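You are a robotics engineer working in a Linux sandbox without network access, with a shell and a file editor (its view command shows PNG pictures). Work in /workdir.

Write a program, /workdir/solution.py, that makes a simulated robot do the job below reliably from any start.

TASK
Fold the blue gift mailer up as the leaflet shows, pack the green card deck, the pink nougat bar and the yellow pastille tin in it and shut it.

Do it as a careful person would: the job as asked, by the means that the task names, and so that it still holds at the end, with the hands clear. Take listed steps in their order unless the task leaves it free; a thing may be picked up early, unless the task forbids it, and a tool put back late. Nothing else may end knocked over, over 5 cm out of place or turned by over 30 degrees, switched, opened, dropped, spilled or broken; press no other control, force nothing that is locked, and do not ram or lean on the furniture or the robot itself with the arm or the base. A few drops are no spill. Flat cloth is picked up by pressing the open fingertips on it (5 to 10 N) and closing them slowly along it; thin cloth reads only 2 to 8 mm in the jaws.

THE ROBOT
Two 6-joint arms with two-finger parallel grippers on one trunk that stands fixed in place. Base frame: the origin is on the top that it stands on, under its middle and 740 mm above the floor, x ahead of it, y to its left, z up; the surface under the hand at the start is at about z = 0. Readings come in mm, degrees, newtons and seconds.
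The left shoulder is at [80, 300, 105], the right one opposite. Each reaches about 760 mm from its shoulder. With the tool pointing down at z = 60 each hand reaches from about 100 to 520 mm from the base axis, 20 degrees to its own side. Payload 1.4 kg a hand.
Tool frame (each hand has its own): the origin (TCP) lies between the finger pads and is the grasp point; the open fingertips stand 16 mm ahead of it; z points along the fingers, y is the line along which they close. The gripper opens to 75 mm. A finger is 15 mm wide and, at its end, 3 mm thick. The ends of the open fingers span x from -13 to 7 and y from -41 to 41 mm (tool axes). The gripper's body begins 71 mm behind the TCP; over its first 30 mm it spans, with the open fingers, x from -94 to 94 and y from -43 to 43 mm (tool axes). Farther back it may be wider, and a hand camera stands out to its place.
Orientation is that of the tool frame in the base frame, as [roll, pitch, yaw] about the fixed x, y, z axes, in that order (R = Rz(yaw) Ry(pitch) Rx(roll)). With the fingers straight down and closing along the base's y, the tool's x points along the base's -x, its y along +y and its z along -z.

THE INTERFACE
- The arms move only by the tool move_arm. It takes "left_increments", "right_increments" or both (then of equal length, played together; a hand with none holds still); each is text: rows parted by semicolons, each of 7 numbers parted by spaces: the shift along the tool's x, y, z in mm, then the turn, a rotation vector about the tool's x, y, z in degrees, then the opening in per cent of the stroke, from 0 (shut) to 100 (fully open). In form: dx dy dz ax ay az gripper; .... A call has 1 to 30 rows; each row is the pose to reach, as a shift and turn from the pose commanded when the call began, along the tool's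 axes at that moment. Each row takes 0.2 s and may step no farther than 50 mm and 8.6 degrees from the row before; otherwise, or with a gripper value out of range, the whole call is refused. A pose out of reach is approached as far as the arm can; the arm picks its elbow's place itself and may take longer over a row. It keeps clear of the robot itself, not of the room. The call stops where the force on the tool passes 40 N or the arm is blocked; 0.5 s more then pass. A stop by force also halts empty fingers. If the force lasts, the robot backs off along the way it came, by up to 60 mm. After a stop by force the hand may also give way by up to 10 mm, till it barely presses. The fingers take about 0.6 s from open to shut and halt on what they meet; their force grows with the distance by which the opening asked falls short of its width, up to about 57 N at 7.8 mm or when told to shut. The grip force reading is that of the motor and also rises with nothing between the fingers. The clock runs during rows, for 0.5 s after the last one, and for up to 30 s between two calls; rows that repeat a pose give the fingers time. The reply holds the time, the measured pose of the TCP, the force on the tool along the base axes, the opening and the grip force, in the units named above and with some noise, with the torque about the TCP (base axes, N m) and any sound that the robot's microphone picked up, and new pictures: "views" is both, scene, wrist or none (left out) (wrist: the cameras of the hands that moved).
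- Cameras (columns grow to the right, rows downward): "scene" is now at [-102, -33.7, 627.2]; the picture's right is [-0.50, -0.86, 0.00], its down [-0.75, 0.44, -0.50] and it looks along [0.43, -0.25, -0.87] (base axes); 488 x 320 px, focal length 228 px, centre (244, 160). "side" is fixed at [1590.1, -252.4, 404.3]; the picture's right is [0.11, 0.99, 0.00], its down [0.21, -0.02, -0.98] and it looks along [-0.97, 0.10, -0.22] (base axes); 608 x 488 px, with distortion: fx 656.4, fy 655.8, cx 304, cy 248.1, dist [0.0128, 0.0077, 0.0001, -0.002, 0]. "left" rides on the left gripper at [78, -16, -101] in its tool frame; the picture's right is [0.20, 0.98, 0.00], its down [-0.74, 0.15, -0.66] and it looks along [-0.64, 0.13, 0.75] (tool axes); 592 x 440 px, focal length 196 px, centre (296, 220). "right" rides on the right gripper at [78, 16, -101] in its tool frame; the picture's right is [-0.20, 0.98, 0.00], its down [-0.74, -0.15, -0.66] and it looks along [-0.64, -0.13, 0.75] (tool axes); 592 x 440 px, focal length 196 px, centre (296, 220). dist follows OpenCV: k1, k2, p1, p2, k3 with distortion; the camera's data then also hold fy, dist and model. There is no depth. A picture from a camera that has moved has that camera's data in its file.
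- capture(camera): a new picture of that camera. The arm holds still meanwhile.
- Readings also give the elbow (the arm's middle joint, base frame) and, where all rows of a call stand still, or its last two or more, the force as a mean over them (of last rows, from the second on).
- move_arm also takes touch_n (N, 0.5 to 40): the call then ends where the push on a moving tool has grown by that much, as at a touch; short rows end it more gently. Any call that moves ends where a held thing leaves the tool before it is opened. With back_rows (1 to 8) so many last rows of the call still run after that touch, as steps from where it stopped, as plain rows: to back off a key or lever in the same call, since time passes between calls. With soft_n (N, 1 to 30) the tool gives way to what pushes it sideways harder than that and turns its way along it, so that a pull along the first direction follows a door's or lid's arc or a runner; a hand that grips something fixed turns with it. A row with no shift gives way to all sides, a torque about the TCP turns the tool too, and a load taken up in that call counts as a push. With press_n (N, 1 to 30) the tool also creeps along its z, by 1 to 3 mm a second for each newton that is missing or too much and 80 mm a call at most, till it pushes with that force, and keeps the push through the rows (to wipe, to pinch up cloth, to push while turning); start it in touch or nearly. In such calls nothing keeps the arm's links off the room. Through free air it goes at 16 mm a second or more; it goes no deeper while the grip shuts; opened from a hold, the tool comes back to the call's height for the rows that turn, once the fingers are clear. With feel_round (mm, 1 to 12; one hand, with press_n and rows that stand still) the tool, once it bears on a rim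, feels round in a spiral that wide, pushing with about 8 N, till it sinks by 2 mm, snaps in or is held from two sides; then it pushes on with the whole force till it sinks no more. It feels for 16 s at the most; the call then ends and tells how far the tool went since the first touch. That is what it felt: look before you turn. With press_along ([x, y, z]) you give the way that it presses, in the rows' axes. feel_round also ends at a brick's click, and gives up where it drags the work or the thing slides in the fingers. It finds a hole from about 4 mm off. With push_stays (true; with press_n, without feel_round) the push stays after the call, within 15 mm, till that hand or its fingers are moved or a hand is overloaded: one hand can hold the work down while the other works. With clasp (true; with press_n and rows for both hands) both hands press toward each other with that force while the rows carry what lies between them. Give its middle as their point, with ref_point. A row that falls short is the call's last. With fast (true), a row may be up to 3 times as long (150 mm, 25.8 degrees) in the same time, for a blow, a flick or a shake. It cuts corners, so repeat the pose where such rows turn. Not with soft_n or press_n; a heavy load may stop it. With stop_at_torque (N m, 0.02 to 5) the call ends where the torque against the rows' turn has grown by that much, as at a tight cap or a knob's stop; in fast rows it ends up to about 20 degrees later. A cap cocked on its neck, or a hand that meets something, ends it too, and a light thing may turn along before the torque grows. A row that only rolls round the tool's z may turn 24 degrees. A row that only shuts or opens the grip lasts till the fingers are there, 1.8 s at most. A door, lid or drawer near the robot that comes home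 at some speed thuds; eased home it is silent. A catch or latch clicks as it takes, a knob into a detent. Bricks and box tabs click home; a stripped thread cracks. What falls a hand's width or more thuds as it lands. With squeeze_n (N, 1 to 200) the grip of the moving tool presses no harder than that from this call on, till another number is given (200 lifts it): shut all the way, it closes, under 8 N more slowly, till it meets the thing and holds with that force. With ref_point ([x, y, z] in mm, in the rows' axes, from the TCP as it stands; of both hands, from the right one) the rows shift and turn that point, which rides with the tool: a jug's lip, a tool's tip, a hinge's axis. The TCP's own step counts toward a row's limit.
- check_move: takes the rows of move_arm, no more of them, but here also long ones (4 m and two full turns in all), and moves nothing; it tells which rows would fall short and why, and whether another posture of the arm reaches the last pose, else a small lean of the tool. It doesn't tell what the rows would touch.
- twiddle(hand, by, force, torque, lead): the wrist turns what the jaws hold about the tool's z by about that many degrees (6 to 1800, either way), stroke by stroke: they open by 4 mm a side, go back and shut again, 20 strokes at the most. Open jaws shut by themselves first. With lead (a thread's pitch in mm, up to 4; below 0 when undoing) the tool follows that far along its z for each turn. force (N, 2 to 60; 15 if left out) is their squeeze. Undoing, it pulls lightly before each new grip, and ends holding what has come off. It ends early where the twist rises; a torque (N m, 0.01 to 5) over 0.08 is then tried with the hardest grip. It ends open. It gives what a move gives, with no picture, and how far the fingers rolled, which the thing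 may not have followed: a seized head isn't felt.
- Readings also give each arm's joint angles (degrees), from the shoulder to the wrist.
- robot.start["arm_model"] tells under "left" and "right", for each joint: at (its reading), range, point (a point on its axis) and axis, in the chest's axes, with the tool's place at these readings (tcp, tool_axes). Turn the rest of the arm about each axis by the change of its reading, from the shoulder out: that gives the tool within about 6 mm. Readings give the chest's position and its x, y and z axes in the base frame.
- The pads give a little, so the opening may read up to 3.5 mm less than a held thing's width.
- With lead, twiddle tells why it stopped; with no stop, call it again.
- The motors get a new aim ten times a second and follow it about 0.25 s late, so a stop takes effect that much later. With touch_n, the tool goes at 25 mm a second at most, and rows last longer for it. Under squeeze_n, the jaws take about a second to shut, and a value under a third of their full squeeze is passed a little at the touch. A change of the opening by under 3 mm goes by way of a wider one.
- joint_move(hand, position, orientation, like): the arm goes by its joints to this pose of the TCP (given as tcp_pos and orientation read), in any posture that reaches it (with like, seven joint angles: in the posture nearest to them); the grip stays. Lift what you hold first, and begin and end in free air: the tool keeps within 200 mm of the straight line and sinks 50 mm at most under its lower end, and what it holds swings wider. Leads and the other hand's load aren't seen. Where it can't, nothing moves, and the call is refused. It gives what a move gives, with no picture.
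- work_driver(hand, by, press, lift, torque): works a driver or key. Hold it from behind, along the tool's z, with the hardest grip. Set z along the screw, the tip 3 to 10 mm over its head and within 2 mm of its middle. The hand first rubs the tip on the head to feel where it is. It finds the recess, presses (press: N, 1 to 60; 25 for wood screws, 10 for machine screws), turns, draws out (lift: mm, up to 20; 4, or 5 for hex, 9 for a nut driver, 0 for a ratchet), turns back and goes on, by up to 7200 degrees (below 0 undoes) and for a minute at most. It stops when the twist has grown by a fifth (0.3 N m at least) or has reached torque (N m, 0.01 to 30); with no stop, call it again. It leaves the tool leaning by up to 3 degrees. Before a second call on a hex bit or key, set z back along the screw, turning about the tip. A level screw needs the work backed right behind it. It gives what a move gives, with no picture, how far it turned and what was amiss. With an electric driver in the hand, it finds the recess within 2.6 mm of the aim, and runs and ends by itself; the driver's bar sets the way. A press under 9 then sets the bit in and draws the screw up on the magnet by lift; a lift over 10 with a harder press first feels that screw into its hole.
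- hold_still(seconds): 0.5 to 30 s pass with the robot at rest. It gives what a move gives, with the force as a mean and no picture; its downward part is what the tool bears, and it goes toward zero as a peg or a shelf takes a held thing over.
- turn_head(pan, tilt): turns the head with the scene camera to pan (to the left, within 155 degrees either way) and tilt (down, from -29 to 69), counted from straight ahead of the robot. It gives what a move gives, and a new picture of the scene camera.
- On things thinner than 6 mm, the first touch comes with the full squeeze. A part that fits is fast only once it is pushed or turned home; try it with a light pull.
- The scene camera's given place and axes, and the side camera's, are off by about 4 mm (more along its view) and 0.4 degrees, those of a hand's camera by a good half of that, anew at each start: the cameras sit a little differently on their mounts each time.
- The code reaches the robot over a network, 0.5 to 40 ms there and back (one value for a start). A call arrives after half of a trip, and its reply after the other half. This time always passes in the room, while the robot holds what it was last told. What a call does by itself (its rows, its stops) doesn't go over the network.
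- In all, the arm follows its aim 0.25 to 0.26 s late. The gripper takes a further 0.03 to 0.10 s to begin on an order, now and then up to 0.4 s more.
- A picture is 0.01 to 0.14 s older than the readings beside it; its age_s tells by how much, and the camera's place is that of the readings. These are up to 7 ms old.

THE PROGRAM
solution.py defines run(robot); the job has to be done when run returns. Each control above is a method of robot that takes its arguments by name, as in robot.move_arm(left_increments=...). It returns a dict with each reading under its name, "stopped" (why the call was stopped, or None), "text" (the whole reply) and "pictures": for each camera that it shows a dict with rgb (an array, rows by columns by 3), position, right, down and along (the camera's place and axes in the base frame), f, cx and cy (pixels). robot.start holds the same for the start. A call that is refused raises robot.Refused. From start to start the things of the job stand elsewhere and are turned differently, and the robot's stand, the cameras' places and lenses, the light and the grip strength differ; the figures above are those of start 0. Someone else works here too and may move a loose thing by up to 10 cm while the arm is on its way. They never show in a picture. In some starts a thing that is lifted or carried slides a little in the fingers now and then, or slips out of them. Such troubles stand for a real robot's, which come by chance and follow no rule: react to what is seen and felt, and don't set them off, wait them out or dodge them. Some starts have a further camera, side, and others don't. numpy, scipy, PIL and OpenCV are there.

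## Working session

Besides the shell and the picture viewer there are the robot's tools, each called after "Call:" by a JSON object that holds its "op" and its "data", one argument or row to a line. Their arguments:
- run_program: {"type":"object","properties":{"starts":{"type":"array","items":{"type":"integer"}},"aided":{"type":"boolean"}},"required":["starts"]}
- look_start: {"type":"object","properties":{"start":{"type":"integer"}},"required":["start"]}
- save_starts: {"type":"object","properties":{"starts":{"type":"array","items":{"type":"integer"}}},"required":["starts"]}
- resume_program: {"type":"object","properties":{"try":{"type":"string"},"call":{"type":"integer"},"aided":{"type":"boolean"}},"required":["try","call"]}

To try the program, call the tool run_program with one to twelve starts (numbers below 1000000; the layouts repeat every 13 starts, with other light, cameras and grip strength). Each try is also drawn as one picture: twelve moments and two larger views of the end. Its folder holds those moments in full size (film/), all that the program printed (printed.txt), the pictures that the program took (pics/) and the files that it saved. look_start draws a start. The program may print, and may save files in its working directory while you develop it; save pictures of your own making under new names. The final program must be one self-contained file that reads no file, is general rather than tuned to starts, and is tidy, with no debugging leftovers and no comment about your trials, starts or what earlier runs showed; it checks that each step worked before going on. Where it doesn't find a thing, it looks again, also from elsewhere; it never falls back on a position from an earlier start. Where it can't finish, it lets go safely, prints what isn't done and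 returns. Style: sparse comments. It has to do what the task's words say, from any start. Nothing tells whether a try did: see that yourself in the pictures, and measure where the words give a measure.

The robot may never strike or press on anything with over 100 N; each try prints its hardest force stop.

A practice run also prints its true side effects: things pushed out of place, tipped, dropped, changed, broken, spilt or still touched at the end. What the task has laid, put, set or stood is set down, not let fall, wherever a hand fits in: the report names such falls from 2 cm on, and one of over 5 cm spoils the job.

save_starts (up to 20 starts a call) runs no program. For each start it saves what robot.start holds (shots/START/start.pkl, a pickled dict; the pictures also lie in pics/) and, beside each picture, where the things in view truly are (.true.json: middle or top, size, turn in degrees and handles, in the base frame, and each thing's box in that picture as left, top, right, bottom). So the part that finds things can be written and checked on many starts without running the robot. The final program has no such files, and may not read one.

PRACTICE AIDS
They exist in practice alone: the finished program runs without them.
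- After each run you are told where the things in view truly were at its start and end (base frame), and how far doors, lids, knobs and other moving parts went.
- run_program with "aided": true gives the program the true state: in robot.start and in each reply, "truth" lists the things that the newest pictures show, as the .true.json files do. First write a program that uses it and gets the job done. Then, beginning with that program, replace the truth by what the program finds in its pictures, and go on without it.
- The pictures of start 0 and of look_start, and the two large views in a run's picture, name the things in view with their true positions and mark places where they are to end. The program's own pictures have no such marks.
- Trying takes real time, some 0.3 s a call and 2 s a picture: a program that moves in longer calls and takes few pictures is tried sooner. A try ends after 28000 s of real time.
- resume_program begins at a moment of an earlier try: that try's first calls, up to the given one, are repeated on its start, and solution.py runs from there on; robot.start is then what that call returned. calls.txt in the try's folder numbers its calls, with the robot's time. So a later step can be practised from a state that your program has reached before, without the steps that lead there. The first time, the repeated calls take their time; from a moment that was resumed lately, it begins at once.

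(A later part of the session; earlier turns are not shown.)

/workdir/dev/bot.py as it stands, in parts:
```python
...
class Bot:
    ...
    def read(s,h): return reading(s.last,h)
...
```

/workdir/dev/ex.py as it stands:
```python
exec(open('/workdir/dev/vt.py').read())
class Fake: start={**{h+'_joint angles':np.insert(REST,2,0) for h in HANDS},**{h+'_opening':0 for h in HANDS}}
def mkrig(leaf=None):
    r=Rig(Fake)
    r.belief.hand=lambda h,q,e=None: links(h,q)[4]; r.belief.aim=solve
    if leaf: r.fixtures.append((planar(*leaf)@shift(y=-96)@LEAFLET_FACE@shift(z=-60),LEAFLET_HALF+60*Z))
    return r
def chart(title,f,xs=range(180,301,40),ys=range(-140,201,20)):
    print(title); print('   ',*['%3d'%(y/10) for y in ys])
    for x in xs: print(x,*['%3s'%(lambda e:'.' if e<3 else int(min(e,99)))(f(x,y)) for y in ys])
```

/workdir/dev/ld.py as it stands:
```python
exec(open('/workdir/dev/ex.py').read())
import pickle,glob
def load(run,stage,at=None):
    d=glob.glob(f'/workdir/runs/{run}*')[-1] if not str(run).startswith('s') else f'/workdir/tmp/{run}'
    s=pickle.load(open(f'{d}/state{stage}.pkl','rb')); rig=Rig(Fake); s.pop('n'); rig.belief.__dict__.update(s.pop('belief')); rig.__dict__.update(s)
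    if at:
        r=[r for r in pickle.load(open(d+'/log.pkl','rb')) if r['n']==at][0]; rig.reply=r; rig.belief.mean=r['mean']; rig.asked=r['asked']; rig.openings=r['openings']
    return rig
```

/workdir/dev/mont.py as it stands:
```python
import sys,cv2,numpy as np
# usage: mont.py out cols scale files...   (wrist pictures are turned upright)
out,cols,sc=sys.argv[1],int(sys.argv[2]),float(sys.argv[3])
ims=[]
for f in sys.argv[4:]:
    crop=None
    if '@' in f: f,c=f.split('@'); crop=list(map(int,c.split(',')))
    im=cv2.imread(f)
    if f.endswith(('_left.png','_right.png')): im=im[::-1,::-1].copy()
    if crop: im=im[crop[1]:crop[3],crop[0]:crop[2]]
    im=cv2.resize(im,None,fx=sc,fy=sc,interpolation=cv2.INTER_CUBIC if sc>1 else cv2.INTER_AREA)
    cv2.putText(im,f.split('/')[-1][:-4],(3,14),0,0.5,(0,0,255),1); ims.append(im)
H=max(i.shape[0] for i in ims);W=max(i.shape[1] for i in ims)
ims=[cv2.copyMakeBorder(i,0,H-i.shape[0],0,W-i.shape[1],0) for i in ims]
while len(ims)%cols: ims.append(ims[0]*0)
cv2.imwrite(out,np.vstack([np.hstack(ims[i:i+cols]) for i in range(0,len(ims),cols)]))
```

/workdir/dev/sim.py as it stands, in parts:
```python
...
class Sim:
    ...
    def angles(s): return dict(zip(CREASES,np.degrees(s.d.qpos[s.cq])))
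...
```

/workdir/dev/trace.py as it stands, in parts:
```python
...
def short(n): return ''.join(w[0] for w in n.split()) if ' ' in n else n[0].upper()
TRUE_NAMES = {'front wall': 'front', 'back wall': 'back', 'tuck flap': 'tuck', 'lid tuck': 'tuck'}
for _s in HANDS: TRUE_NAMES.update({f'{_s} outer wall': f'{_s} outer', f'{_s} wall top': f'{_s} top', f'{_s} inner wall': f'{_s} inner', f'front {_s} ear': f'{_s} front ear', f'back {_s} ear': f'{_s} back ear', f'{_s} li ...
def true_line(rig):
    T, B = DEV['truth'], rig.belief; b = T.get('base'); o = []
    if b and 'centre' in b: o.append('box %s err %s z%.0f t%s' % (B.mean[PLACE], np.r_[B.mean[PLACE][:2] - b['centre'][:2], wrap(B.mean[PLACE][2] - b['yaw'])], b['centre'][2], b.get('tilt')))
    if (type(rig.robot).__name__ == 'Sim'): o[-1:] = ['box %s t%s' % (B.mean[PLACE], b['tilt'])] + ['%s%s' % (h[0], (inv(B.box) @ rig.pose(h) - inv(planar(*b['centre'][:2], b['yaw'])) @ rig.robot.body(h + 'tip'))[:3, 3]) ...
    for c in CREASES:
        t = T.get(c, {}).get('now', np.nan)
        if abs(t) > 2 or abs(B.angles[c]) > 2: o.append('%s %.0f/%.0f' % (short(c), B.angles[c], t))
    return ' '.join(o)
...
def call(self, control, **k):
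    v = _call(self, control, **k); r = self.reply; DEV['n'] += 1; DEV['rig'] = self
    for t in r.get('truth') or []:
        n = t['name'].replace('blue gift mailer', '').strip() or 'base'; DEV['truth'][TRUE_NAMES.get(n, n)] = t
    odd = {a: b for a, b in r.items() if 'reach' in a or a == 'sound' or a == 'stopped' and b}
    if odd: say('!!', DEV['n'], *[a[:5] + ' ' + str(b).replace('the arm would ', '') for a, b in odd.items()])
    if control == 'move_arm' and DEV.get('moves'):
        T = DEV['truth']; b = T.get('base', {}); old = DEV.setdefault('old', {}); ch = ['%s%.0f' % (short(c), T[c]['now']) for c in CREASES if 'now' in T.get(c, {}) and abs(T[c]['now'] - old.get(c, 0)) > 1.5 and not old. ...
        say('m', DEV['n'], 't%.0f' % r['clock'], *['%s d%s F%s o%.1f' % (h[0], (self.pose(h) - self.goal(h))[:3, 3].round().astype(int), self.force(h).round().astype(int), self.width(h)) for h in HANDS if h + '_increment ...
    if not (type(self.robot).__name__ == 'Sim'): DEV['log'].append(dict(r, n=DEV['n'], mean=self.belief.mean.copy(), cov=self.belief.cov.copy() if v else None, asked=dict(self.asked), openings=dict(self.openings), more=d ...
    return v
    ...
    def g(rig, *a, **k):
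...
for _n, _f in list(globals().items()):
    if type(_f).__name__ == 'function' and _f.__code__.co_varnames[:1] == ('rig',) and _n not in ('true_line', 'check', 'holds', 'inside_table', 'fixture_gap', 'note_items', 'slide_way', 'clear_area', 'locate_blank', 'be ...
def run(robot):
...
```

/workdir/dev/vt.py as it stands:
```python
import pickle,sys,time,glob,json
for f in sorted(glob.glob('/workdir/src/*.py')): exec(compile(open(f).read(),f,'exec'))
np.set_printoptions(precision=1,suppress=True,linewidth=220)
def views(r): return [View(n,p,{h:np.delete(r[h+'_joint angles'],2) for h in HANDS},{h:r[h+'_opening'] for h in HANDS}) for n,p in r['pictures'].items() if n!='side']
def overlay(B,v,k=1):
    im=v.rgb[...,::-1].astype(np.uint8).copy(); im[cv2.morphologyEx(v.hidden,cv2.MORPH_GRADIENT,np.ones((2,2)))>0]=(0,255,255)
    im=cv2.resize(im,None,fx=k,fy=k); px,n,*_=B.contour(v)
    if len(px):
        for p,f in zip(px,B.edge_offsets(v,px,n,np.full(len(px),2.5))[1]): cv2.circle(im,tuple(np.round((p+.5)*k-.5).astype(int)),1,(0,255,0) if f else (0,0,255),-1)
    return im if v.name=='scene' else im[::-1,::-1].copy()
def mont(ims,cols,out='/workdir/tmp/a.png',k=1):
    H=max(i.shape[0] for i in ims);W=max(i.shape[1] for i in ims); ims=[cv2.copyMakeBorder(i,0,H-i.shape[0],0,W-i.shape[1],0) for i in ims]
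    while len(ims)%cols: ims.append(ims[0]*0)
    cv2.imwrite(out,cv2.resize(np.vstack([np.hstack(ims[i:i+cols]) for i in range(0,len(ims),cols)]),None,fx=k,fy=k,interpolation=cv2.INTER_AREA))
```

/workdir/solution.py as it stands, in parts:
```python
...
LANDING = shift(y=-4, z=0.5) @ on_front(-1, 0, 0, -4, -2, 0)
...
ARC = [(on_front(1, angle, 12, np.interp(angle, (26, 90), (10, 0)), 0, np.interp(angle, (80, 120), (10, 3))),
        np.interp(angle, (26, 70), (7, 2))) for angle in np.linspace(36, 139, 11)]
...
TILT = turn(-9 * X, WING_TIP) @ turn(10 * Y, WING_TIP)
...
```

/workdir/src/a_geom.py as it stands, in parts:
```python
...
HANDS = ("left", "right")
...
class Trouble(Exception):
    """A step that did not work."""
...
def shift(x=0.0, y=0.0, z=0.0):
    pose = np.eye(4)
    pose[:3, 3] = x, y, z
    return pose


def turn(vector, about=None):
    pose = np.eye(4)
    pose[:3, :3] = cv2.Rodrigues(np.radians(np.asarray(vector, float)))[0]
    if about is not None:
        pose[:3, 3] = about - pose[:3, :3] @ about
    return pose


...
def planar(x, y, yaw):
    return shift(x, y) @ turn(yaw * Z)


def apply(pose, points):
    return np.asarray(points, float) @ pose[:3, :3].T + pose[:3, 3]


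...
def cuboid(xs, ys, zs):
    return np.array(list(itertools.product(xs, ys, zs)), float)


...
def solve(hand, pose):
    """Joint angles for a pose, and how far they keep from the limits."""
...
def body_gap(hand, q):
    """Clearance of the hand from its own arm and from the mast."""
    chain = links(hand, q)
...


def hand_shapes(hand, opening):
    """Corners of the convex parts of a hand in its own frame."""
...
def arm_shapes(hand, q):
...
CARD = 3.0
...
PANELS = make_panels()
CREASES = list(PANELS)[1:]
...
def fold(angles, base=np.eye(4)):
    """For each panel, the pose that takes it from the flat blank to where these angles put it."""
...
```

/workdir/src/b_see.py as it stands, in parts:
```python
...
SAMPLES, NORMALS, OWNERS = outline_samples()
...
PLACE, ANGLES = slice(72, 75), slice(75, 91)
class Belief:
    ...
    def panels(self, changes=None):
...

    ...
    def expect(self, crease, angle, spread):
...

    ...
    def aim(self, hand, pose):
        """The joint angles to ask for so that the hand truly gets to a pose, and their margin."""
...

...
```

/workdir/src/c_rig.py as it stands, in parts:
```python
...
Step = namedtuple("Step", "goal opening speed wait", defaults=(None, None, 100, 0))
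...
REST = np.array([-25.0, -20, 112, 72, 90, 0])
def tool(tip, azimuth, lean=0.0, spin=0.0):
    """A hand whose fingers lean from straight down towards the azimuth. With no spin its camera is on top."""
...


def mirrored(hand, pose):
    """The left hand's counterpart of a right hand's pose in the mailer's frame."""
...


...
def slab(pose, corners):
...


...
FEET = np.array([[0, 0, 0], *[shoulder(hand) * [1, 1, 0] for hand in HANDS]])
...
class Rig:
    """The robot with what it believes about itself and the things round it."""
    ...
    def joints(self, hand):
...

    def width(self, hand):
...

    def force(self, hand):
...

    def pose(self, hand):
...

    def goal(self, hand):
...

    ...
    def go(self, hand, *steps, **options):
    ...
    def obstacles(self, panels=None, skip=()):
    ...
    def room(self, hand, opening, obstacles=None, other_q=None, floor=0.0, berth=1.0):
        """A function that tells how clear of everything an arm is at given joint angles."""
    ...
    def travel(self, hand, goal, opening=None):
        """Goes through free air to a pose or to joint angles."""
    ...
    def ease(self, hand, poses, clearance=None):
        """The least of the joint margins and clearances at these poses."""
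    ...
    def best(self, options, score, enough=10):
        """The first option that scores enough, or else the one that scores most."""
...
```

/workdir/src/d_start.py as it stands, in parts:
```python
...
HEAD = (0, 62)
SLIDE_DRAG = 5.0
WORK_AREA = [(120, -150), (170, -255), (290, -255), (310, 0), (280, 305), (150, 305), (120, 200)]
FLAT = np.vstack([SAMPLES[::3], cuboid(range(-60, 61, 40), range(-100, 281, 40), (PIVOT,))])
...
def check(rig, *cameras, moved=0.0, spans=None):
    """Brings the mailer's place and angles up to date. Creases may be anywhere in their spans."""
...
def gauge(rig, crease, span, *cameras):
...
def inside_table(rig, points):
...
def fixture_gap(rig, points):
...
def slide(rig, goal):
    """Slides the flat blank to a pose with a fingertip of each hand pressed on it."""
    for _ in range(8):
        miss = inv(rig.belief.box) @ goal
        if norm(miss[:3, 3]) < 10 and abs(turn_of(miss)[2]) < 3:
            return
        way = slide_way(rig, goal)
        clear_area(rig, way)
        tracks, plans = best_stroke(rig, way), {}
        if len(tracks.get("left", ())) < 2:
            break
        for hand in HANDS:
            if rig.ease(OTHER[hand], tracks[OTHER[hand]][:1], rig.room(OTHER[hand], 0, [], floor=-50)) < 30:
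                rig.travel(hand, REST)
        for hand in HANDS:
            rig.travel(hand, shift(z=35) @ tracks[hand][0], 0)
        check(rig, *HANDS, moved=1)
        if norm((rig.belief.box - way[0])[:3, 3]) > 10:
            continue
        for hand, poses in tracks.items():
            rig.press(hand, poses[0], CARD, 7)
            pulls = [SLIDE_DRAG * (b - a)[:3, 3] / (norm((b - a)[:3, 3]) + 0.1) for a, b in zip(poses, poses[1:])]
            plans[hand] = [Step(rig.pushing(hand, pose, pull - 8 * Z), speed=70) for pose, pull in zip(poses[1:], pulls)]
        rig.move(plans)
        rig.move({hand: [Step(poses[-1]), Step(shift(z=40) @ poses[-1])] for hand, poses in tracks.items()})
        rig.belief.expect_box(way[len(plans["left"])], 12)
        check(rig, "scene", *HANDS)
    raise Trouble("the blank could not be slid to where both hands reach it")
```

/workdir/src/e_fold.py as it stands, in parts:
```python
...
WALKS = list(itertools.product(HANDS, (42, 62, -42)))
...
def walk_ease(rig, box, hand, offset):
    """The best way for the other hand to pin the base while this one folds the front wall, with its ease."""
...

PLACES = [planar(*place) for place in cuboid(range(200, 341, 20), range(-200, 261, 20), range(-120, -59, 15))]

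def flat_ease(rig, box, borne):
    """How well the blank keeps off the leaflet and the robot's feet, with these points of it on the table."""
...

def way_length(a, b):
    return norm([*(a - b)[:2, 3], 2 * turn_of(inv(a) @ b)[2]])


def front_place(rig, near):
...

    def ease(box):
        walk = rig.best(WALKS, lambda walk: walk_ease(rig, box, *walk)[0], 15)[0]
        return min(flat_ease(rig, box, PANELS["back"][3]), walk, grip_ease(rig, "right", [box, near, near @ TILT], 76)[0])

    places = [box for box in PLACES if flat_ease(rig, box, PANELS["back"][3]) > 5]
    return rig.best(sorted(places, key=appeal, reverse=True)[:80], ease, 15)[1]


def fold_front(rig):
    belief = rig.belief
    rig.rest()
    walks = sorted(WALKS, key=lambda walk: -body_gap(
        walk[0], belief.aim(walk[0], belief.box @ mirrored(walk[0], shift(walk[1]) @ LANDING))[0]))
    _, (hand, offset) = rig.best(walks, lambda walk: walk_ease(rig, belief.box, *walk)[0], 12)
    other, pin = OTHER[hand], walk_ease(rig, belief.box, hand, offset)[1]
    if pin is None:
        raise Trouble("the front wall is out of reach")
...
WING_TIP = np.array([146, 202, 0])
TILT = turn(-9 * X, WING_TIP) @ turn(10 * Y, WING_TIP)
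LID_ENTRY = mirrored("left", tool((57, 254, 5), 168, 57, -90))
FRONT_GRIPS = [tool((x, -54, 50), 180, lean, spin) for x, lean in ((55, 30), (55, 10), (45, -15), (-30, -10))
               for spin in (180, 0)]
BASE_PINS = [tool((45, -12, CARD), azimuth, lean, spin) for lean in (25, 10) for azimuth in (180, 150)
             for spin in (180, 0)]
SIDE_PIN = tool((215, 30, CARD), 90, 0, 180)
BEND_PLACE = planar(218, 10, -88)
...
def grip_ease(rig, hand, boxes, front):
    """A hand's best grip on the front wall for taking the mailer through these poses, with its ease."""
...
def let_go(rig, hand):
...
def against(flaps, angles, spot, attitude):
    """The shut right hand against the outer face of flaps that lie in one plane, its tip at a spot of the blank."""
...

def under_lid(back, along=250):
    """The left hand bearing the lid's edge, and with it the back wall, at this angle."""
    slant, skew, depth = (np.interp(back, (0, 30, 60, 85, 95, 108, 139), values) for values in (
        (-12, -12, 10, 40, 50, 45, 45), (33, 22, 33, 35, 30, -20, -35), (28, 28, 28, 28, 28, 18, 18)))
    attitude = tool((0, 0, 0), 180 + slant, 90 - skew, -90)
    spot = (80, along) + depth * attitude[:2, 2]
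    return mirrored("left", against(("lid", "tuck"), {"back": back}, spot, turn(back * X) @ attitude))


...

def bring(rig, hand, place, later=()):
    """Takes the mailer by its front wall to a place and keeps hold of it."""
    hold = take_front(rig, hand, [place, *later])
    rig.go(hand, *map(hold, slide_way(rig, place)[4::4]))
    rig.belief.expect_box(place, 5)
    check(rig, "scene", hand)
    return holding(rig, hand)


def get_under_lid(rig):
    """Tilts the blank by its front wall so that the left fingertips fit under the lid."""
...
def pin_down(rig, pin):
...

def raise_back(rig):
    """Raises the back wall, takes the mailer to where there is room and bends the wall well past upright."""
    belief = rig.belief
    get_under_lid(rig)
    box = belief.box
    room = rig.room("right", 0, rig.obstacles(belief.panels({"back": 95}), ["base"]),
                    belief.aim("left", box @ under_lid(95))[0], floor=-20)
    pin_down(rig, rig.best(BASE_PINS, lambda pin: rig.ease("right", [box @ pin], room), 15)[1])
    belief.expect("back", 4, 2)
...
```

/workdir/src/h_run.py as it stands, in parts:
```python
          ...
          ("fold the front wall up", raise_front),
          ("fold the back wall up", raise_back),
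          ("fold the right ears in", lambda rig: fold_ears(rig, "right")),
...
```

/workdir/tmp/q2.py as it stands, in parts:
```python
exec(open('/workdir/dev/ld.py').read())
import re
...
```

```bash
cd /workdir; cat > dev/rel.py <<'E'
"""rel run n0 n1 hand panel : fingertip in a panel's true frame"""
import sys
exec(open('/workdir/dev/ld.py').read()); np.set_printoptions(precision=1,suppress=True,linewidth=200)
exec(open('/workdir/dev/trace.py').read().split('def true_line')[0])
run,n0,n1,hand,panel=sys.argv[1:6]; d=glob.glob(f'/workdir/runs/{run}*')[-1]
rig=Rig(Fake); T={}
for f in glob.glob(d+'/state*.pkl')[:1]: rig.belief.__dict__.update(pickle.load(open(f,'rb'))['belief'])
off=np.zeros(3)
for r in pickle.load(open(d+'/log.pkl','rb')):
    for t in r.get('truth') or []:
        n=t['name'].replace('blue gift mailer','').strip() or 'base'; T[TRUE_NAMES.get(n,n)]=t
    rig.reply=r; rig.belief.mean=r['mean']; rig.asked=r['asked']; b=T['base']
    if r['cov'] is not None: off=r['mean'][PLACE]-[*b['centre'][:2],b['yaw']]
    if int(n0)<=r['n']<=int(n1):
        A={c:T[c]['now'] for c in CREASES if 'now' in T.get(c,{})}
        P=inv(fold(A,planar(*(off+[*b['centre'][:2],b['yaw']])))[panel])
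        print(r['n'],'%.0f'%A.get(panel,0),'tip',(P@rig.pose(hand))[:3,3],'goal',(P@rig.goal(hand))[:3,3],'dq',rig.joints(hand)-rig.asked[hand],'F',P[:3,:3]@rig.force(hand))
E
python dev/rel.py 034 141 148 left lid; sed -n 1,200p dev/sim.py | grep -n -i "fric\|crease\|tanh\|keep" | cut -c1-260
```

```text
141 2 tip [-57.6 253.7  -8.4] goal [-57.  253.7  -7.8] dq [-0.1  0.  -0.   0.1  0.1 -0.2] F [-0.5  0.6  0.3]
142 4 tip [-59.  254.3  -6.6] goal [-55.2 254.9  -1.2] dq [-0.3  0.2  0.   1.1  1.1 -0.5] F [-1.4  0.  -1.2]
143 10 tip [-57.  256.1  -6.2] goal [-53.6 255.4  -1. ] dq [-0.3  0.  -0.   0.9  1.3 -0.6] F [-1.6  2.2 -2.7]
144 11 tip [-56.5 253.9  -9. ] goal [-53.1 250.9  -2.7] dq [-0.3  0.3  0.  -1.1  1.4 -0.2] F [-1.2  0.1 -3. ]
145 11 tip [-59.5 252.9 -11.6] goal [-53.9 248.1  -5.4] dq [-0.3 -0.2  0.1 -0.9  2.2 -0.3] F [-2.8  3.1 -2.9]
146 11 tip [-65.  251.6 -13.8] goal [-57.1 242.7  -2. ] dq [-0.5  0.2 -0.3 -1.8  3.  -0.7] F [-4.2  1.4 -2.3]
147 12 tip [-72.3 251.6 -13.1] goal [-61.6 239.3  -0.1] dq [-0.5 -0.4  0.1 -2.4  4.3 -0.6] F [-6.  5. -1.]
148 12 tip [-61.2 194.5 135.8] goal [-61.4 192.9 135.5] dq [ 0.1 -0.1  0.1 -0.4  0.4  0.3] F [-0.6  0.8  1.1]
25:    def __init__(s,seed,err=1.,mu=1.2,mut=.5,soft=.07,keep=.57,jit=0):
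26:        s.rng=r=np.random.default_rng(seed); s.L=L=layout(seed%13); st=pickle.load(open(f'/workdir/shots/{seed%13}/start.pkl','rb')); s.G=[]; meshes=[]; s.soft=soft; s.keep=keep
31:            return f'<geom name="{name}#{i}" type="mesh" mesh="m{i}" mass="{mass}" contype="{ct}" conaffinity="{ca}" friction="{mu} .003 .0001" condim="{4 if mu>1 else 3}"/>'
33:        W+=f'<geom name="table#" type="box" size=".53 .31 .015" pos="{fmt([L["table"][0]/1000,L["table"][1]/1000,-.015])}" euler="0 0 {np.radians(L["table"][2])}" contype="8" conaffinity="7" friction="{mut}"/>'
48:                W+=f'<body name="{h}{i}" gravcomp="1" pos="{fmt(np.array(p)/1000)}" euler="{fmt(r.normal(0,.002,3)*err)}"><joint name="{h}{i}" axis="{fmt(a)}" armature=".03" frictionloss="{[.5,.5,.5,.08,.04,.04][i]}"/>'+(ge or '<inertial pos="0 0 0" mass=".
56:            for c in CREASES:
66:        s.qi={h:[m.joint(f'{h}{i}').qposadr[0] for i in range(6)] for h in HANDS}; s.cj=[m.joint(c).id for c in CREASES]; s.cq=m.jnt_qposadr[s.cj]; s.cd=m.jnt_dofadr[s.cj]
67:        s.wid=np.array([np.ptp(PANELS[c][3]@abs(PANELS[c][2])) for c in CREASES])/100; s.rest=np.zeros(16); s.peak=np.zeros(16); s.lock={h:False for h in HANDS}
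79:    def angles(s): return dict(zip(CREASES,np.degrees(s.d.qpos[s.cq])))
84:        s.rest+=np.where((s.peak>y)&(s.keep*th>s.rest),s.keep*th-s.rest,0)*.02/4
85:        m.jnt_stiffness[s.cj]=k*s.wid; m.qpos_spring[s.cq]=s.rest; m.dof_frictionloss[s.cd]=.002*s.wid
90:                for c in('outer','top','inner'): i=CREASES.index(f'{h} {c}'); m.jnt_stiffness[s.cj[i]]=3; m.qpos_spring[s.cq[i]]=np.pi/2
```

```bash
cd /workdir; sed -n 80,92p dev/sim.py | cut -c1-330; ./so 034 2 >/dev/null; python - <<'E'
import pickle,numpy as np
for r in pickle.load(open('/workdir/runs/034_start3/log.pkl','rb')):
    if r['n'] in (113,114,116,117,126,130,131,132,133,136,138) or 142<=r['n']<=150:
        T={t['name'].replace('blue gift mailer','').strip():t for t in r.get('truth') or []}
        print(r['n'],[ (k[:9],T[k].get('now')) for k in ('front wall','back wall','lid','tuck flap','right outer wall','left outer wall') if k in T], T.get('',{}).get('tilt'))
E
```

```text
    def tick(s):
        m,d=s.m,s.d; th=d.qpos[s.cq]; s.peak=np.maximum(s.peak,abs(th)); y=.1
        k=np.where(s.peak<y,.5,np.maximum(s.soft,.5*y/np.maximum(y,y+(s.peak-y)*.6)))
        lo=np.sign(th)*np.maximum(abs(th)-y,0)*.49; s.rest=np.where(th>0,np.maximum(s.rest,lo-(s.rest<0)*.5),np.minimum(s.rest,lo+(s.rest>0)*.5))
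        s.rest+=np.where((s.peak>y)&(s.keep*th>s.rest),s.keep*th-s.rest,0)*.02/4
        m.jnt_stiffness[s.cj]=k*s.wid; m.qpos_spring[s.cq]=s.rest; m.dof_frictionloss[s.cd]=.002*s.wid
        for h in HANDS:
            b=d.body(h+' inner'); Ti=s.body(h+' inner'); B=s.body('base'); p=apply(inv(B)@Ti,[SIGN[h]*243.5,0,1.5])
            if not s.lock[h] and abs(abs(p[0])-86.4)<2.5 and p[2]<6.5: s.lock[h]=True; s.sound.append('a click')
            if s.lock[h]:
                for c in('outer','top','inner'): i=CREASES.index(f'{h} {c}'); m.jnt_stiffness[s.cj[i]]=3; m.qpos_spring[s.cq[i]]=np.pi/2
        for i,h in enumerate(HANDS):
            s.qf[h]+=(s.q[h]-s.qf[h])*.2; s.gf[h]+=np.clip(s.g[h]-s.gf[h],-2.5,2.5)
113 [('front wal', 9.1), ('back wall', 0.4), ('lid', -0.0), ('right out', 0.0), ('left oute', 0.0)] 0
114 [('front wal', 19.6), ('back wall', 1.6), ('lid', -0.0), ('right out', 0.2), ('left oute', 0.3)] 2
116 [('front wal', 135.5), ('back wall', 0.0), ('lid', -0.0), ('right out', 0.0), ('left oute', 0.1)] 0
117 [('front wal', 77.4), ('back wall', 0.0), ('lid', -0.0), ('right out', 0.0), ('left oute', 0.1)] 0
126 [('front wal', 76.3), ('back wall', -0.0), ('right out', 0.7), ('left oute', 0.0)] 1
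130 [('front wal', 76.7), ('lid', 1.0), ('tuck flap', 0.1), ('right out', 0.6)] 13
131 [('front wal', 76.7), ('lid', 1.0), ('tuck flap', 0.1), ('right out', 0.6)] 13
132 [('front wal', 78.2), ('lid', 1.1), ('tuck flap', 0.1), ('right out', 0.5)] 1
133 [('front wal', 77.3), ('back wall', 1.2), ('lid', 1.1), ('tuck flap', 0.1), ('right out', 0.5)] 1
136 [('front wal', 77.3), ('back wall', 2.7), ('lid', 1.7), ('tuck flap', 0.1), ('right out', 0.5)] 0
138 [('front wal', 77.3), ('back wall', 2.6), ('lid', 1.7), ('tuck flap', 0.1), ('right out', 0.5)] 0
142 [('front wal', 77.2), ('back wall', 6.2), ('lid', 4.0), ('tuck flap', 0.1), ('right out', 0.1)] 0
143 [('front wal', 77.2), ('back wall', 18.5), ('lid', 10.4), ('tuck flap', 0.7), ('right out', 0.1)] 0
144 [('front wal', 77.2), ('back wall', 33.0), ('lid', 10.9), ('tuck flap', 0.7), ('right out', 0.1)] 0
145 [('front wal', 77.2), ('back wall', 44.4), ('lid', 11.0), ('tuck flap', 1.8), ('right out', 0.1)] 0
146 [('front wal', 77.2), ('back wall', 55.7), ('lid', 11.0), ('tuck flap', 1.8), ('right out', 0.1)] 0
147 [('front wal', 77.2), ('back wall', 66.6), ('lid', 11.9), ('tuck flap', 3.3), ('right out', 0.1)] 0
148 [('front wal', 77.2), ('back wall', 30.7), ('right out', 0.1), ('left oute', 0.0)] 0
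149 [('front wal', 77.2), ('back wall', 30.7), ('lid', -0.1), ('right out', 0.1), ('left oute', 0.0)] 0
150 [('front wal', 77.2), ('back wall', 30.7), ('lid', -0.1), ('right out', 0.1), ('left oute', 0.0)] 0
```

```bash
cd /workdir; cat >> dev/rel.py <<'E'
        from scipy.spatial import ConvexHull
        PP=fold(A,planar(*(off+[*b['centre'][:2],b['yaw']]))); o=[]
        for h in HANDS:
            sh=[apply(rig.pose(h),s) for s in hand_shapes(h,rig.width(h))]+arm_shapes(h,rig.joints(h))
            for i,s in enumerate(sh):
                E=ConvexHull(s).equations
                if s[:,2].min()<3 and i<12: o.append('%s%d-table %.0f'%(h[0],i,s[:,2].min()))
                for k,n in enumerate(PANELS):
                    e=SAMPLES[OWNERS==k]; e=np.vstack([e.mean(0)+(e-e.mean(0))*f for f in (1,.8,.6,.4,.2)]); g=(apply(PP[n],e)@E[:,:3].T+E[:,3]).max(1)-1.5
                    if g.min()<4: o.append('%s%d-%s %.0f %s'%(h[0],i,short(n),g.min(),e[g.argmin()][:2].round()))
        print('     ',*o)
E
python dev/rel.py 034 142 147 left lid; ls runs/034_start3/film
```

```text
142 4 tip [-59.  254.3  -6.6] goal [-55.2 254.9  -1.2] dq [-0.3  0.2  0.   1.1  1.1 -0.5] F [-1.4  0.  -1.2]
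      l0-T -4 [-80. 250.] l2-T -1 [-64. 248.] r0-table 1 r0-B 0 [ 56. -12.] r2-table 1 r2-B 0 [ 56. -12.]
143 10 tip [-57.  256.1  -6.2] goal [-53.6 255.4  -1. ] dq [-0.3  0.  -0.   0.9  1.3 -0.6] F [-1.6  2.2 -2.7]
      l0-T -4 [-80. 250.] l2-T -1 [-64. 252.] r0-table 1 r0-B 0 [ 56. -12.] r2-table 1 r2-B 0 [ 56. -12.]
144 11 tip [-56.5 253.9  -9. ] goal [-53.1 250.9  -2.7] dq [-0.3  0.3  0.  -1.1  1.4 -0.2] F [-1.2  0.1 -3. ]
      l0-T -4 [-80. 250.] l2-T -0 [-64. 248.] r0-table 1 r0-B 0 [ 56. -12.] r2-table 1 r2-B 0 [ 56. -12.]
145 11 tip [-59.5 252.9 -11.6] goal [-53.9 248.1  -5.4] dq [-0.3 -0.2  0.1 -0.9  2.2 -0.3] F [-2.8  3.1 -2.9]
      l0-T -5 [-79. 275.] l2-T -1 [-80. 250.] r0-table 1 r0-B -0 [ 56. -12.] r2-table 1 r2-B -0 [ 56. -12.]
146 11 tip [-65.  251.6 -13.8] goal [-57.1 242.7  -2. ] dq [-0.5  0.2 -0.3 -1.8  3.  -0.7] F [-4.2  1.4 -2.3]
      l0-T -5 [-79. 275.] l2-T -4 [-80. 255.] r0-table 1 r0-B -0 [ 56. -12.] r2-table 1 r2-B -0 [ 56. -12.]
147 12 tip [-72.3 251.6 -13.1] goal [-61.6 239.3  -0.1] dq [-0.5 -0.4  0.1 -2.4  4.3 -0.6] F [-6.  5. -1.]
      l0-T -5 [-79. 275.] l2-T -4 [-80. 260.] r0-table 1 r0-B 0 [ 56. -12.] r2-table 1 r2-B 0 [ 56. -12.]
00_43s.png
01_61s.png
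02_82s.png
03_96s.png
04_107s.png
05_122s.png
06_137s.png
07_158s.png
08_189s.png
09_210s.png
10_224s.png
11_247s.png
```

```bash
cd /workdir; cat > tmp/t.py <<'E'
exec(open('dev/ld.py').read()); np.set_printoptions(precision=1,suppress=True,linewidth=200)
rig=load('s4',1); print(rig.belief.mean[PLACE], apply(rig.fixtures[-1][0],cuboid(*[(-h,h) for h in rig.fixtures[-1][1]]))[::2])
for p in ((280,260,-60),(320,260,-60),(300,260,-45),(340,260,-90),(260,240,-30),(300,200,0)):
  box=planar(*p); print(p,flat_ease(rig, box, PANELS["back"][3]))
  for hand,offset in (('right',62),('left',-42)):
    for pose in (LANDING,ARC[-1][0]):
        q,m=solve(hand,box@mirrored(hand,shift(offset)@pose)); print('  ',hand,q,'m%.0f bg%.0f room%.0f'%(m,body_gap(hand,q),rig.room(hand,44,rig.fixtures,REST,floor=-20)(q)),end='')
    print(' we %.0f'%walk_ease(rig,box,hand,offset)[0])
E
python tmp/t.py; rm -f tmp/a.png; python dev/mont.py tmp/a.png 2 1 $(ls shots/4/pics/*scene.png shots/11/pics/*scene.png)
```

```text
[129.6 131.3 -69.5] [[ 390.8    7.5  -72.3]
 [ 565.1   13.6  176.8]
 [ 405.5 -412.3  -72.3]
 [ 579.7 -406.2  176.8]]
(280, 260, -60) 10.416878230563931
   right [  78.2   39.5   75.9   66.1   91.2 -127.8] m-10 bg90 room21   right [  67.9   68.6   13.8   95.3   91.8 -142.1] m-24 bg145 room60 we -66
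   left [ 63.4 -10.7 139.6  53.1  89.7 -82.7] m35 bg59 room23   left [  31.3  -11.4  130.7   59.2   92.6 -118.7] m-1 bg84 room63 we -27
(320, 260, -60) 0.014773719376250938
   right [  73.1   41.9   71.9   67.7   91.4 -132.8] m-15 bg126 room21   right [  63.9   69.2   13.8   94.5   91.7 -146.2] m-28 bg148 room54 we -74
   left [ 53.9  -5.8 135.5  52.3  90.1 -92.1] m26 bg79 room23   left [  26.5   -3.5  123.9   57.9   92.5 -123.5] m-6 bg119 room63 we -37
(300, 260, -45) 18.399902476890297
   right [  69.4   36.6   80.8   63.5   91.8 -151.6] m-34 bg124 room21   right [  63.3   69.1   13.8   94.3   90.9 -161.7] m-44 bg154 room56 we -105
   left [ 54.2   2.  127.9  52.   89.5 -76.8] m36 bg116 room23   left [  28.1   -2.6  123.1   58.6   92.9 -106.9] m11 bg120 room63 we -103
(340, 260, -90) 2.9999999999999716
   right [ 79.1  73.   13.8  95.2  90.2 -96.9] m-7 bg140 room21   right [  67.    69.8   13.8   95.2   92.8 -113. ] m-22 bg146 room50 we -59
   left [  43.2  -27.6  150.3   58.9   91.4 -132.8] m-15 bg1 room5   left [  21.2   -8.5  128.4   57.3   91.1 -158.8] m-41 bg106 room63 we -108
(260, 240, -30) -41.572716031337606
   right [  66.6   29.2   92.6   58.6   92.  -169.4] m-51 bg111 room21   right [  64.    62.3   25.8   88.9   90.2 -176. ] m-58 bg169 room62 we -133
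   left [ 57.7   9.3 119.9  52.5  88.9 -58.3] m35 bg106 room24   left [ 34.8  -3.3 123.8  59.8  93.  -85.2] m28 bg111 room64 we -115
(300, 200, 0) 7.280453635766428
   right [ 47.4  38.4  77.9  62.5  91.6 141.4] m-23 bg202 room-20   right [ 55.   69.2  13.8  94.5  88.3 145.1] m-27 bg148 room50 we -77
   left [ 44.   33.3  86.2  61.9  88.5 -42. ] m26 bg177 room-20   left [ 30.8  14.6 104.   63.   92.6 -59.1] m25 bg172 room64 we -34
```

View /workdir/tmp/a.png

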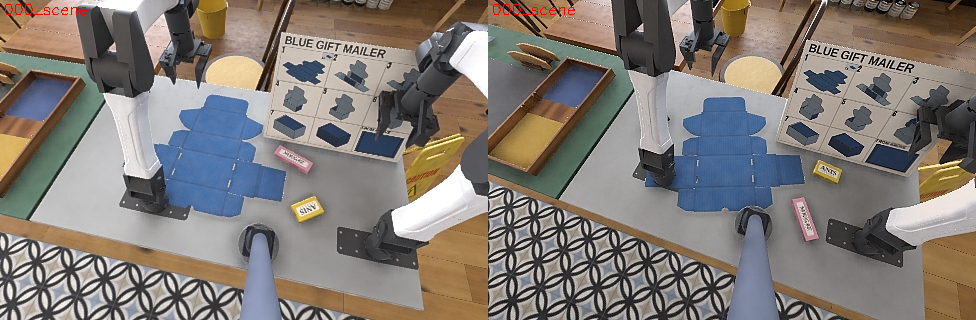

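```bash
cd /workdir; cat > tmp/t.py <<'E'
exec(open('dev/ex.py').read())
rig=mkrig()
def pose(back,slant,skew,spin):
    att=tool((0,0,0),180+slant,90-skew,spin)
    return mirrored("left", against(("lid","tuck"), {"back": back,"lid":min(10,back/2)}, (50,250+slant/4), turn((back+min(10,back/2))*X)@att))
for p in ((220,30,-90),(200,170,-90),(200,170,-75),(240,200,-90)):
  box=planar(*p); print(p)
  for spin in (-90,90):
   for back in (2,30,60,85,110):
    room=rig.room('left',0,rig.obstacles(fold({'back':back,'front':77,'lid':min(10,back/2)},box),['lid','tuck']),REST,floor=-12)
    o=[]
    for slant in (-30,-15,0,15,40,65):
        ok=[s for s in range(-20,46,5) if rig.ease('left',[box@pose(back,slant,s,spin)],room)>6]
        o.append('%d:%s'%(slant,'%d..%d'%(ok[0],ok[-1]) if ok else '-'))
    print('  ',spin,back,*o)
E
python tmp/t.py
```

```text
(220, 30, -90)
   -90 2 -30:- -15:- 0:- 15:- 40:- 65:-
   -90 30 -30:- -15:- 0:10..45 15:5..45 40:30..45 65:-
   -90 60 -30:- -15:- 0:10..45 15:-5..45 40:5..45 65:20..45
   -90 85 -30:- -15:- 0:10..45 15:-15..45 40:-15..45 65:-5..45
   -90 110 -30:- -15:- 0:-15..-15 15:-20..35 40:-20..45 65:-20..45
   90 2 -30:- -15:- 0:- 15:- 40:- 65:-
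   90 30 -30:- -15:- 0:- 15:- 40:- 65:-
   90 60 -30:- -15:- 0:- 15:- 40:0..5 65:-
   90 85 -30:- -15:- 0:- 15:- 40:-15..0 65:-
   90 110 -30:- -15:- 0:- 15:- 40:-20..-5 65:-
(200, 170, -90)
   -90 2 -30:- -15:- 0:- 15:- 40:- 65:-
   -90 30 -30:- -15:- 0:15..45 15:20..45 40:35..45 65:45..45
   -90 60 -30:- -15:- 0:20..45 15:20..45 40:20..45 65:25..45
   -90 85 -30:- -15:- 0:35..45 15:25..45 40:15..45 65:10..45
   -90 110 -30:- -15:- 0:- 15:- 40:- 65:-10..10
   90 2 -30:- -15:- 0:- 15:- 40:- 65:-
   90 30 -30:- -15:- 0:- 15:- 40:30..35 65:40..45
   90 60 -30:- -15:- 0:- 15:- 40:20..40 65:25..45
   90 85 -30:- -15:- 0:- 15:- 40:15..45 65:15..45
   90 110 -30:- -15:- 0:- 15:- 40:- 65:-
(200, 170, -75)
   -90 2 -30:- -15:- 0:- 15:- 40:- 65:-
   -90 30 -30:- -15:- 0:10..45 15:15..45 40:30..45 65:40..45
   -90 60 -30:- -15:- 0:15..45 15:15..45 40:15..45 65:20..45
   -90 85 -30:- -15:- 0:35..45 15:25..45 40:10..45 65:5..45
   -90 110 -30:- -15:- 0:- 15:- 40:- 65:-15..-10
   90 2 -30:- -15:- 0:- 15:- 40:- 65:-
   90 30 -30:- -15:- 0:- 15:- 40:25..30 65:35..45
   90 60 -30:- -15:- 0:- 15:- 40:15..35 65:20..45
   90 85 -30:- -15:- 0:- 15:- 40:15..40 65:15..40
   90 110 -30:- -15:- 0:- 15:- 40:- 65:-
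(240, 200, -90)
   -90 2 -30:- -15:- 0:- 15:- 40:- 65:-
   -90 30 -30:- -15:- 0:20..45 15:30..45 40:40..45 65:-
   -90 60 -30:- -15:- 0:25..45 15:25..45 40:25..45 65:30..45
   -90 85 -30:- -15:- 0:40..45 15:30..45 40:15..45 65:10..45
   -90 110 -30:- -15:- 0:- 15:- 40:- 65:-5..45
   90 2 -30:- -15:- 0:- 15:- 40:- 65:-
   90 30 -30:- -15:- 0:- 15:- 40:35..40 65:45..45
   90 60 -30:- -15:- 0:- 15:- 40:20..45 65:25..45
   90 85 -30:- -15:- 0:- 15:- 40:15..45 65:10..45
   90 110 -30:- -15:- 0:- 15:- 40:- 65:35..45
```

```bash
cd /workdir; cat > tmp/t.py <<'E'
exec(open('dev/ex.py').read())
rig=mkrig()
for az,lean in ((180,57),(168,57),(150,57),(150,45)):
  E=mirrored("left", tool((54, 268, 5), az, lean, -90))
  for yaw in (-90,-75):
    chart(f'{az} {lean} {yaw}',lambda x,y: rig.ease('left',[planar(x,y,yaw)@shift(-40,0,20)@E,planar(x,y,yaw)@E]),(190,220,250),range(-20,261,40))
for yaw in (-105,-90,-75):
  chart(f'grip {yaw}',lambda x,y: grip_ease(rig,'right',[planar(x,y,yaw),planar(x,y,yaw)@TILT],77)[0],(190,220,250),range(-20,261,40))
E
python tmp/t.py | grep -v '^    '
```

```text
180 57 -90
190  64  62  62  42  22   .   .   .
220  59  54  46  30   9   .   .   .
250  29  24  16   6   .   .   .   .
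180 57 -75
190  67  64  62  62  49  28   6   .
220  67  64  62  62  46  23   .   .
250  67  64  62  62  40  15   .   .
168 57 -90
190  73  68  64  62  62  48  26   3
220  72  68  64  62  62  41  17   .
250  72  68  64  58  43  25   .   .
168 57 -75
190  79  72  67  63  62  62  47  24
220  79  73  67  64  62  62  47  22
250  79  73  68  64  62  62  44  17
150 57 -90
190  97  89  81  74  68  64  62  62
220  96  88  81  74  69  65  63  62
250  95  88  81  75  70  66  63  58
150 57 -75
190  64  67  69  74  71  66  63  62
220  79  81  84  79  73  68  64  62
250  94  96  89  81  75  69  66  63
150 45 -90
190  99  99  99  96  92  89  87  71
220  99  99  99  97  92  89  83  67
250  99  99  99  97  93  86  69  50
150 45 -75
190  85  86  87  91  94  90  88  85
220  99  99  99  99  96  92  89  86
250  99  99  99  99  97  93  90  84
grip -105
190  28  24  36  30  24  11  19   .
220  28  44  44  44  39  39  19   .
250  31  44  44  44  44  44  32  12
grip -90
190  43  40  22  40  44  44  44  10
220  23  44  44  44  44  44  44  10
250  42  44  44  44  44  44  44  27
grip -75
190  25  44  44  44  44  44  44  37
220  44  44  44  44  44  44  44  39
250  44  44  44  44  44  44  44  44
```

```bash
cd /workdir; python - <<'E'
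import re
s=open('src/e_fold.py').read()
a=s.index('PLACES = [planar'); b=s.index('def way_length')
s=s[:a]+'''def free_places(rig, points, borne):
    """Poses of the blank, in any order, at which these points of it keep clear and the borne ones are on the table."""
    for place in rig.random.uniform((190, -200, -120), (340, 280, -50), (30000, 3)):
        box = planar(*place)
        there = apply(box, points)
        if (fixture_gap(rig, there) > 10 and inside_table(rig, apply(box, borne)).min() > 15
                and norm(there - FEET[:, None], axis=2).min() > 55):
            yield box


'''+s[b:]
a=s.index('    def ease(box):\n        walk ='); b=s.index('def fold_front')
s=s[:a]+'''    def ease(box):
        walk = rig.best(WALKS, lambda walk: walk_ease(rig, box, *walk)[0], 15)[0]
        return min(walk, grip_ease(rig, "right", [box, near, near @ TILT], 76)[0])

    places = itertools.islice(free_places(rig, FLAT, PANELS["back"][3]), 600)
    return rig.best(sorted(places, key=appeal, reverse=True)[:200], ease, 15)[1]


'''+s[b:]
s=s.replace('tool((57, 254, 5), 168, 57, -90)','tool((54, 268, 5), 160, 57, -90)')
a=s.index('def under_lid'); b=s.index('def bring')
s=s[:a]+'''def behind_lid(back, along=270):
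    """The left hand bearing the lid's corner, or its face further down, with the back wall at this angle."""
    slant, skew, lid = (np.interp(back, (0, 25, 55, 80, 105, 139), values) for values in (
        (-20, 15, 45, 62, 62, 55), (33, 28, 27, 15, -8, -35), (0, 12, 12, 12, 13, 14)))
    lid *= np.interp(along, (150, 270), (0.2, 1))
    attitude = turn((back + lid) * X) @ tool((0, 0, 0), 180 + slant, 90 - skew, -90)
    return mirrored("left", against(("lid", "tuck"), {"back": back, "lid": lid}, (54, along), attitude))


def lid_place(rig):
    """A pose of the blank at which the left hand can get under the lid and raise it."""
    course = [shift(-40, 0, 20) @ LID_ENTRY, *map(behind_lid, (25, 55, 80, 112))]

    def ease(box):
        raised = [slab(fold({"back": 120}, box)["lid"], PANELS["left wing"][3])]
        reach = min(rig.ease("left", [box @ pose for pose in course], rig.room("left", 0, rig.fixtures, REST, -30)),
                    rig.ease("left", [box @ course[-1]], rig.room("left", 0, raised, REST)) + 10)
        return min(reach, grip_ease(rig, "right", [box, box @ TILT], 76)[0]) if reach > 0 else reach

    places = itertools.islice(free_places(rig, FLAT[FLAT[:, 1] > -75], np.vstack([PANELS["base"][3], WING_TIP])), 1500)
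    return rig.best(sorted(places, key=lambda box: way_length(box, BEND_PLACE)), ease, 20)[1]


'''+s[b:]
a=s.index('def raise_back')
s=s[:a]+'''def lift_lid(rig):
    """Bends the back wall far enough for the lid to stand by itself."""
    belief = rig.belief
    if belief.angles["back"] < 15:
        get_under_lid(rig)
        belief.expect("back", 4, 2)
        belief.expect("lid", 2, 2)
    else:
        get_behind_lid(rig)
    room = rig.room("right", 0, rig.obstacles(belief.panels({"back": 112, "lid": 13}), ["base"]),
                    belief.aim("left", belief.box @ behind_lid(112))[0], floor=-20)
    pin_down(rig, rig.best(BASE_PINS, lambda pin: rig.ease("right", [belief.box @ pin], room), 15)[1])
    check(rig, "scene", *HANDS, moved=6)
    push_lid(rig, [(back, 270) for back in range(14, 113, 14)], 45)


def get_behind_lid(rig):
    def pose():
        return rig.belief.box @ behind_lid(rig.belief.angles["back"] + 0.7 * rig.belief.angles["lid"] - 13)

    rig.travel("left", pose() @ shift(z=-50), 0)
    check(rig, "left", "scene", moved=2)
    rig.go("left", Step(pose() @ shift(z=-45)), Step(pose()))


def push_lid(rig, course, least):
    """Leads the left hand through a course of angles and places on the lid and back, and takes both hands off."""
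    belief = rig.belief
    there = [Step(belief.box @ behind_lid(*pace)) for pace in course if pace[0] > belief.angles["back"]]
    home = [Step(belief.box @ behind_lid(*pace)) for pace in course[-2::-1] if pace[0] > least - 5]
    rig.go("left", *there, Step(wait=4), *home, Step(home[-1].goal @ shift(z=-55)))
    rig.go("right", Step(shift(z=30) @ rig.pose("right")))
    belief.expect("lid", 3, 6)
    if gauge(rig, "back", (0, 100), "scene", *HANDS) < least:
        raise Trouble("the back wall does not stay up")


def bend_back(rig):
    """Takes the mailer to where there is room and bends the back wall well past upright."""
    if way_length(rig.belief.box, BEND_PLACE) > 35:
        rig.travel("left", REST)
        bring(rig, "right", BEND_PLACE)
        let_go(rig, "right")
    pin_down(rig, SIDE_PIN)
    get_behind_lid(rig)
    push_lid(rig, [(62, 270), (80, 270), (92, 270), (105, 265), (110, 160), (120, 155), (130, 155), (141, 155)], 66)
'''
s=s.replace("tool((45, -12, CARD), azimuth, lean, spin) for lean in (25, 10)","tool((60, -12, CARD), azimuth, lean, spin) for lean in (40, 25)")
open('src/e_fold.py','w').write(s)
s=open('src/d_start.py').read().replace('SLIDE_DRAG = 5.0','SLIDE_DRAG = 8.5').replace("+ 0.1) for a, b","+ 0.01) for a, b"); open('src/d_start.py','w').write(s)
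s=open('src/h_run.py').read().replace('''("fold the back wall up", raise_back),''','''("lift the lid", lift_lid),
          ("fold the back wall up", bend_back),'''); open('src/h_run.py','w').write(s)
s=open('dev/trace.py').read().replace("'pin_down', 'holding'","'pin_down', 'holding', 'free_places', 'take_front', 'get_behind_lid'"); open('dev/trace.py','w').write(s)
E
(./rs 3 0 3 moves=1 & ./rs 4 1 3; wait); ./so 3 2 44 150; ./so 4 1 30 150 | grep -v 'fit\|set_down\|pick'
```

```text
failed
failed
 hits {'Rfin-tin': 5}
 hits {'Rfin-tin': 14}
> slide [233. 187. 0. -97.] call 43 t101
 hits {'Lfin-left wing': 27, 'Rfin-right inner': 19}
> fold_front call 56 t115
 hits {'Lfin-base': 65, 'Rfin-table': 36, 'Rfin-front': 43}
 hits {'Lfin-base': 58, 'Rfin-front': 18}
== done 1 call 80 t162 cpu26
== 2 lift the lid
> get_under_lid call 80 t162
 > lid_place call 80 t162
 < lid_place [199. 157. 0. -87.]
 > bring right [199. 157. 0. -87.] ([205. 155. 57. -89.]) call 80 t162
 hits {'Rfin-front': 11}
 hits {'Rfin-front': 8, 'Lupper-left front ear': 5, 'Lfin-tuck': 4}
> push_lid .. 45 call 99 t184
FAILED ['run:66', 'lift_lid:245', 'push_lid:262', 'go:168', 'move:143', 'rows:107', '<lambda>:131', 'reach:124'] Trouble('the left hand cannot reach i
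end t184.3 {'Lfin-tuck': 4, 'Rhous-front': 20, 'Rfin-base': 23} box [201.1 154.3 -88.3] t0 r[-2.3 2.1 -0.6] F 73/61 B 4/4 L 4/3
items ([92.8, 468.8, 8.0], 179.9, 0) ([25.1, -130.3, 8.1], 179.4, 0) ([243.3, -313.0, 8.1], 179.7, 0)
```

```bash
cd /workdir; ./so 3 1 12 170; ./so 4 2 12 170 | head -8
```

```text
 m 50 t92 l d[1 -1 -1] F[2 0 -1] o0.0 | 232 121 2 -114 0
 m 51 t95 r d[1 0 0] F[0 2 -2] o0.0 | 232 121 2 -114 0
 m 52 t98 l d[0 1 1] F[0 -1 -1] o0.0 | 232 121 2 -114 0
 fit 54 ls 0.99 box [229. 120.9 -114.2] t0 l[-0.3 1.6 0. ]
 m 55 t99 l d[0 0 1] F[0 0 -2] o0.0 | 232 121 2 -114 0
 m 56 t100 l d[-1 -3 6] F[2 5 12] o0.0 | 232 120 2 -114 0
 m 57 t101 l d[-10 -23 20] F[2 1 35] o0.0 | 232 120 2 -114 0
 !! 58 stopp stopped in row 1 (left hand): force
 m 58 t102 l d[-12 -26 21] F[0 0 2] o0.0 | 232 120 2 -114 0
FAILED ['run:66', 'raise_front:114', 'fold_front:91', 'press:298', 'go:168', 'move:156'] KeyError('left_wrist_torque')
end t101.7 {'Lfin-base': 46} box [229.1 121. -114.2] t0 l[0.3 1.9 -0.5]
items ([443.1, 249.4, 8.0], -30.4, 0) ([229.0, -412.0, 8.0], 85.0, 0) ([37.3, -471.1, 8.0], -0.4, 0)
 > lid_place call 80 t162
 < lid_place [199. 157. 0. -87.]
 > bring right [199. 157. 0. -87.] ([205. 155. 57. -89.]) call 80 t162
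 fit 82 r 1.00 box [239.3 197.5 -95.6] t0 r[-2.7 -0.2 0.6] F 73/72
 fit 86 sr 0.98 box [200.4 157.9 -87.6] t0 r[-3.1 -0.1 0.7] F 73/72
 hits {'Rfin-front': 11}
 hits {'Rfin-front': 8, 'Lupper-left front ear': 5, 'Lfin-tuck': 4}
fit 99 slr 0.94 box [201.1 154.3 -88.3] t0 r[-2.3 2.1 -0.6] F 73/61 B 4/4 L 4/3
```

```bash
cd /workdir; grep -n "contact_force" dev/sim.py | cut -c1-420; cat > tmp/t.py <<'E'
exec(open('dev/ex.py').read())
rig=mkrig()
for p in ((218,20,-88),(200,160,-87),(230,200,-88)):
  box=planar(*p)
  room=rig.room('right',0,rig.obstacles(fold({'back':102,'lid':12,'front':77},box),['base']),solve('left',box@behind_lid(102))[0],floor=-20)
  R=[(round(rig.ease('right',[box@tool((x,y,3),az,lean,spin)],room)),x,y,az,lean,spin) for x in (55,) for y in (-25,-12,0,12) for az in (180,165,150,135,120) for lean in (10,20,30,40) for spin in range(0,360,15)]
  print(p,sorted(R,reverse=True)[:7]); print([round(rig.ease('left',[box@behind_lid(b)])) for b in range(0,110,14)])
E
python tmp/t.py
```

```text
155:              h+'_contact_force':(s.F[h]+s.rng.normal(0,1.2,3)).round(1).tolist(),h+'_opening':max(0,round(float(s.d.joint(h+'f0').qpos[0]+s.d.joint(h+'f1').qpos[0])*1000,1))})
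(218, 20, -88) [(4, 55, 0, 165, 40, 150), (3, 55, 0, 135, 20, 120), (3, 55, -12, 180, 40, 150), (2, 55, 0, 120, 20, 120), (2, 55, -12, 165, 30, 150), (2, 55, -12, 150, 20, 135), (1, 55, 0, 165, 30, 135)]
[83, 66, 70, 72, 60, 52, 47, 48]
(200, 160, -87) [(4, 55, 0, 165, 40, 150), (3, 55, -12, 180, 40, 150), (2, 55, -12, 165, 30, 150), (2, 55, -12, 150, 20, 135), (1, 55, 0, 165, 30, 135), (1, 55, 0, 135, 20, 120), (1, 55, -25, 180, 30, 165)]
[65, 52, 36, 26, 28, 24, 20, 15]
(230, 200, -88) [(4, 55, 0, 165, 40, 150), (3, 55, -12, 180, 40, 150), (2, 55, 0, 135, 20, 120), (2, 55, -12, 165, 30, 150), (2, 55, -12, 150, 20, 135), (1, 55, 0, 165, 30, 135), (1, 55, -25, 180, 30, 165)]
[63, 47, 5, 3, 14, 13, 12, 2]
```

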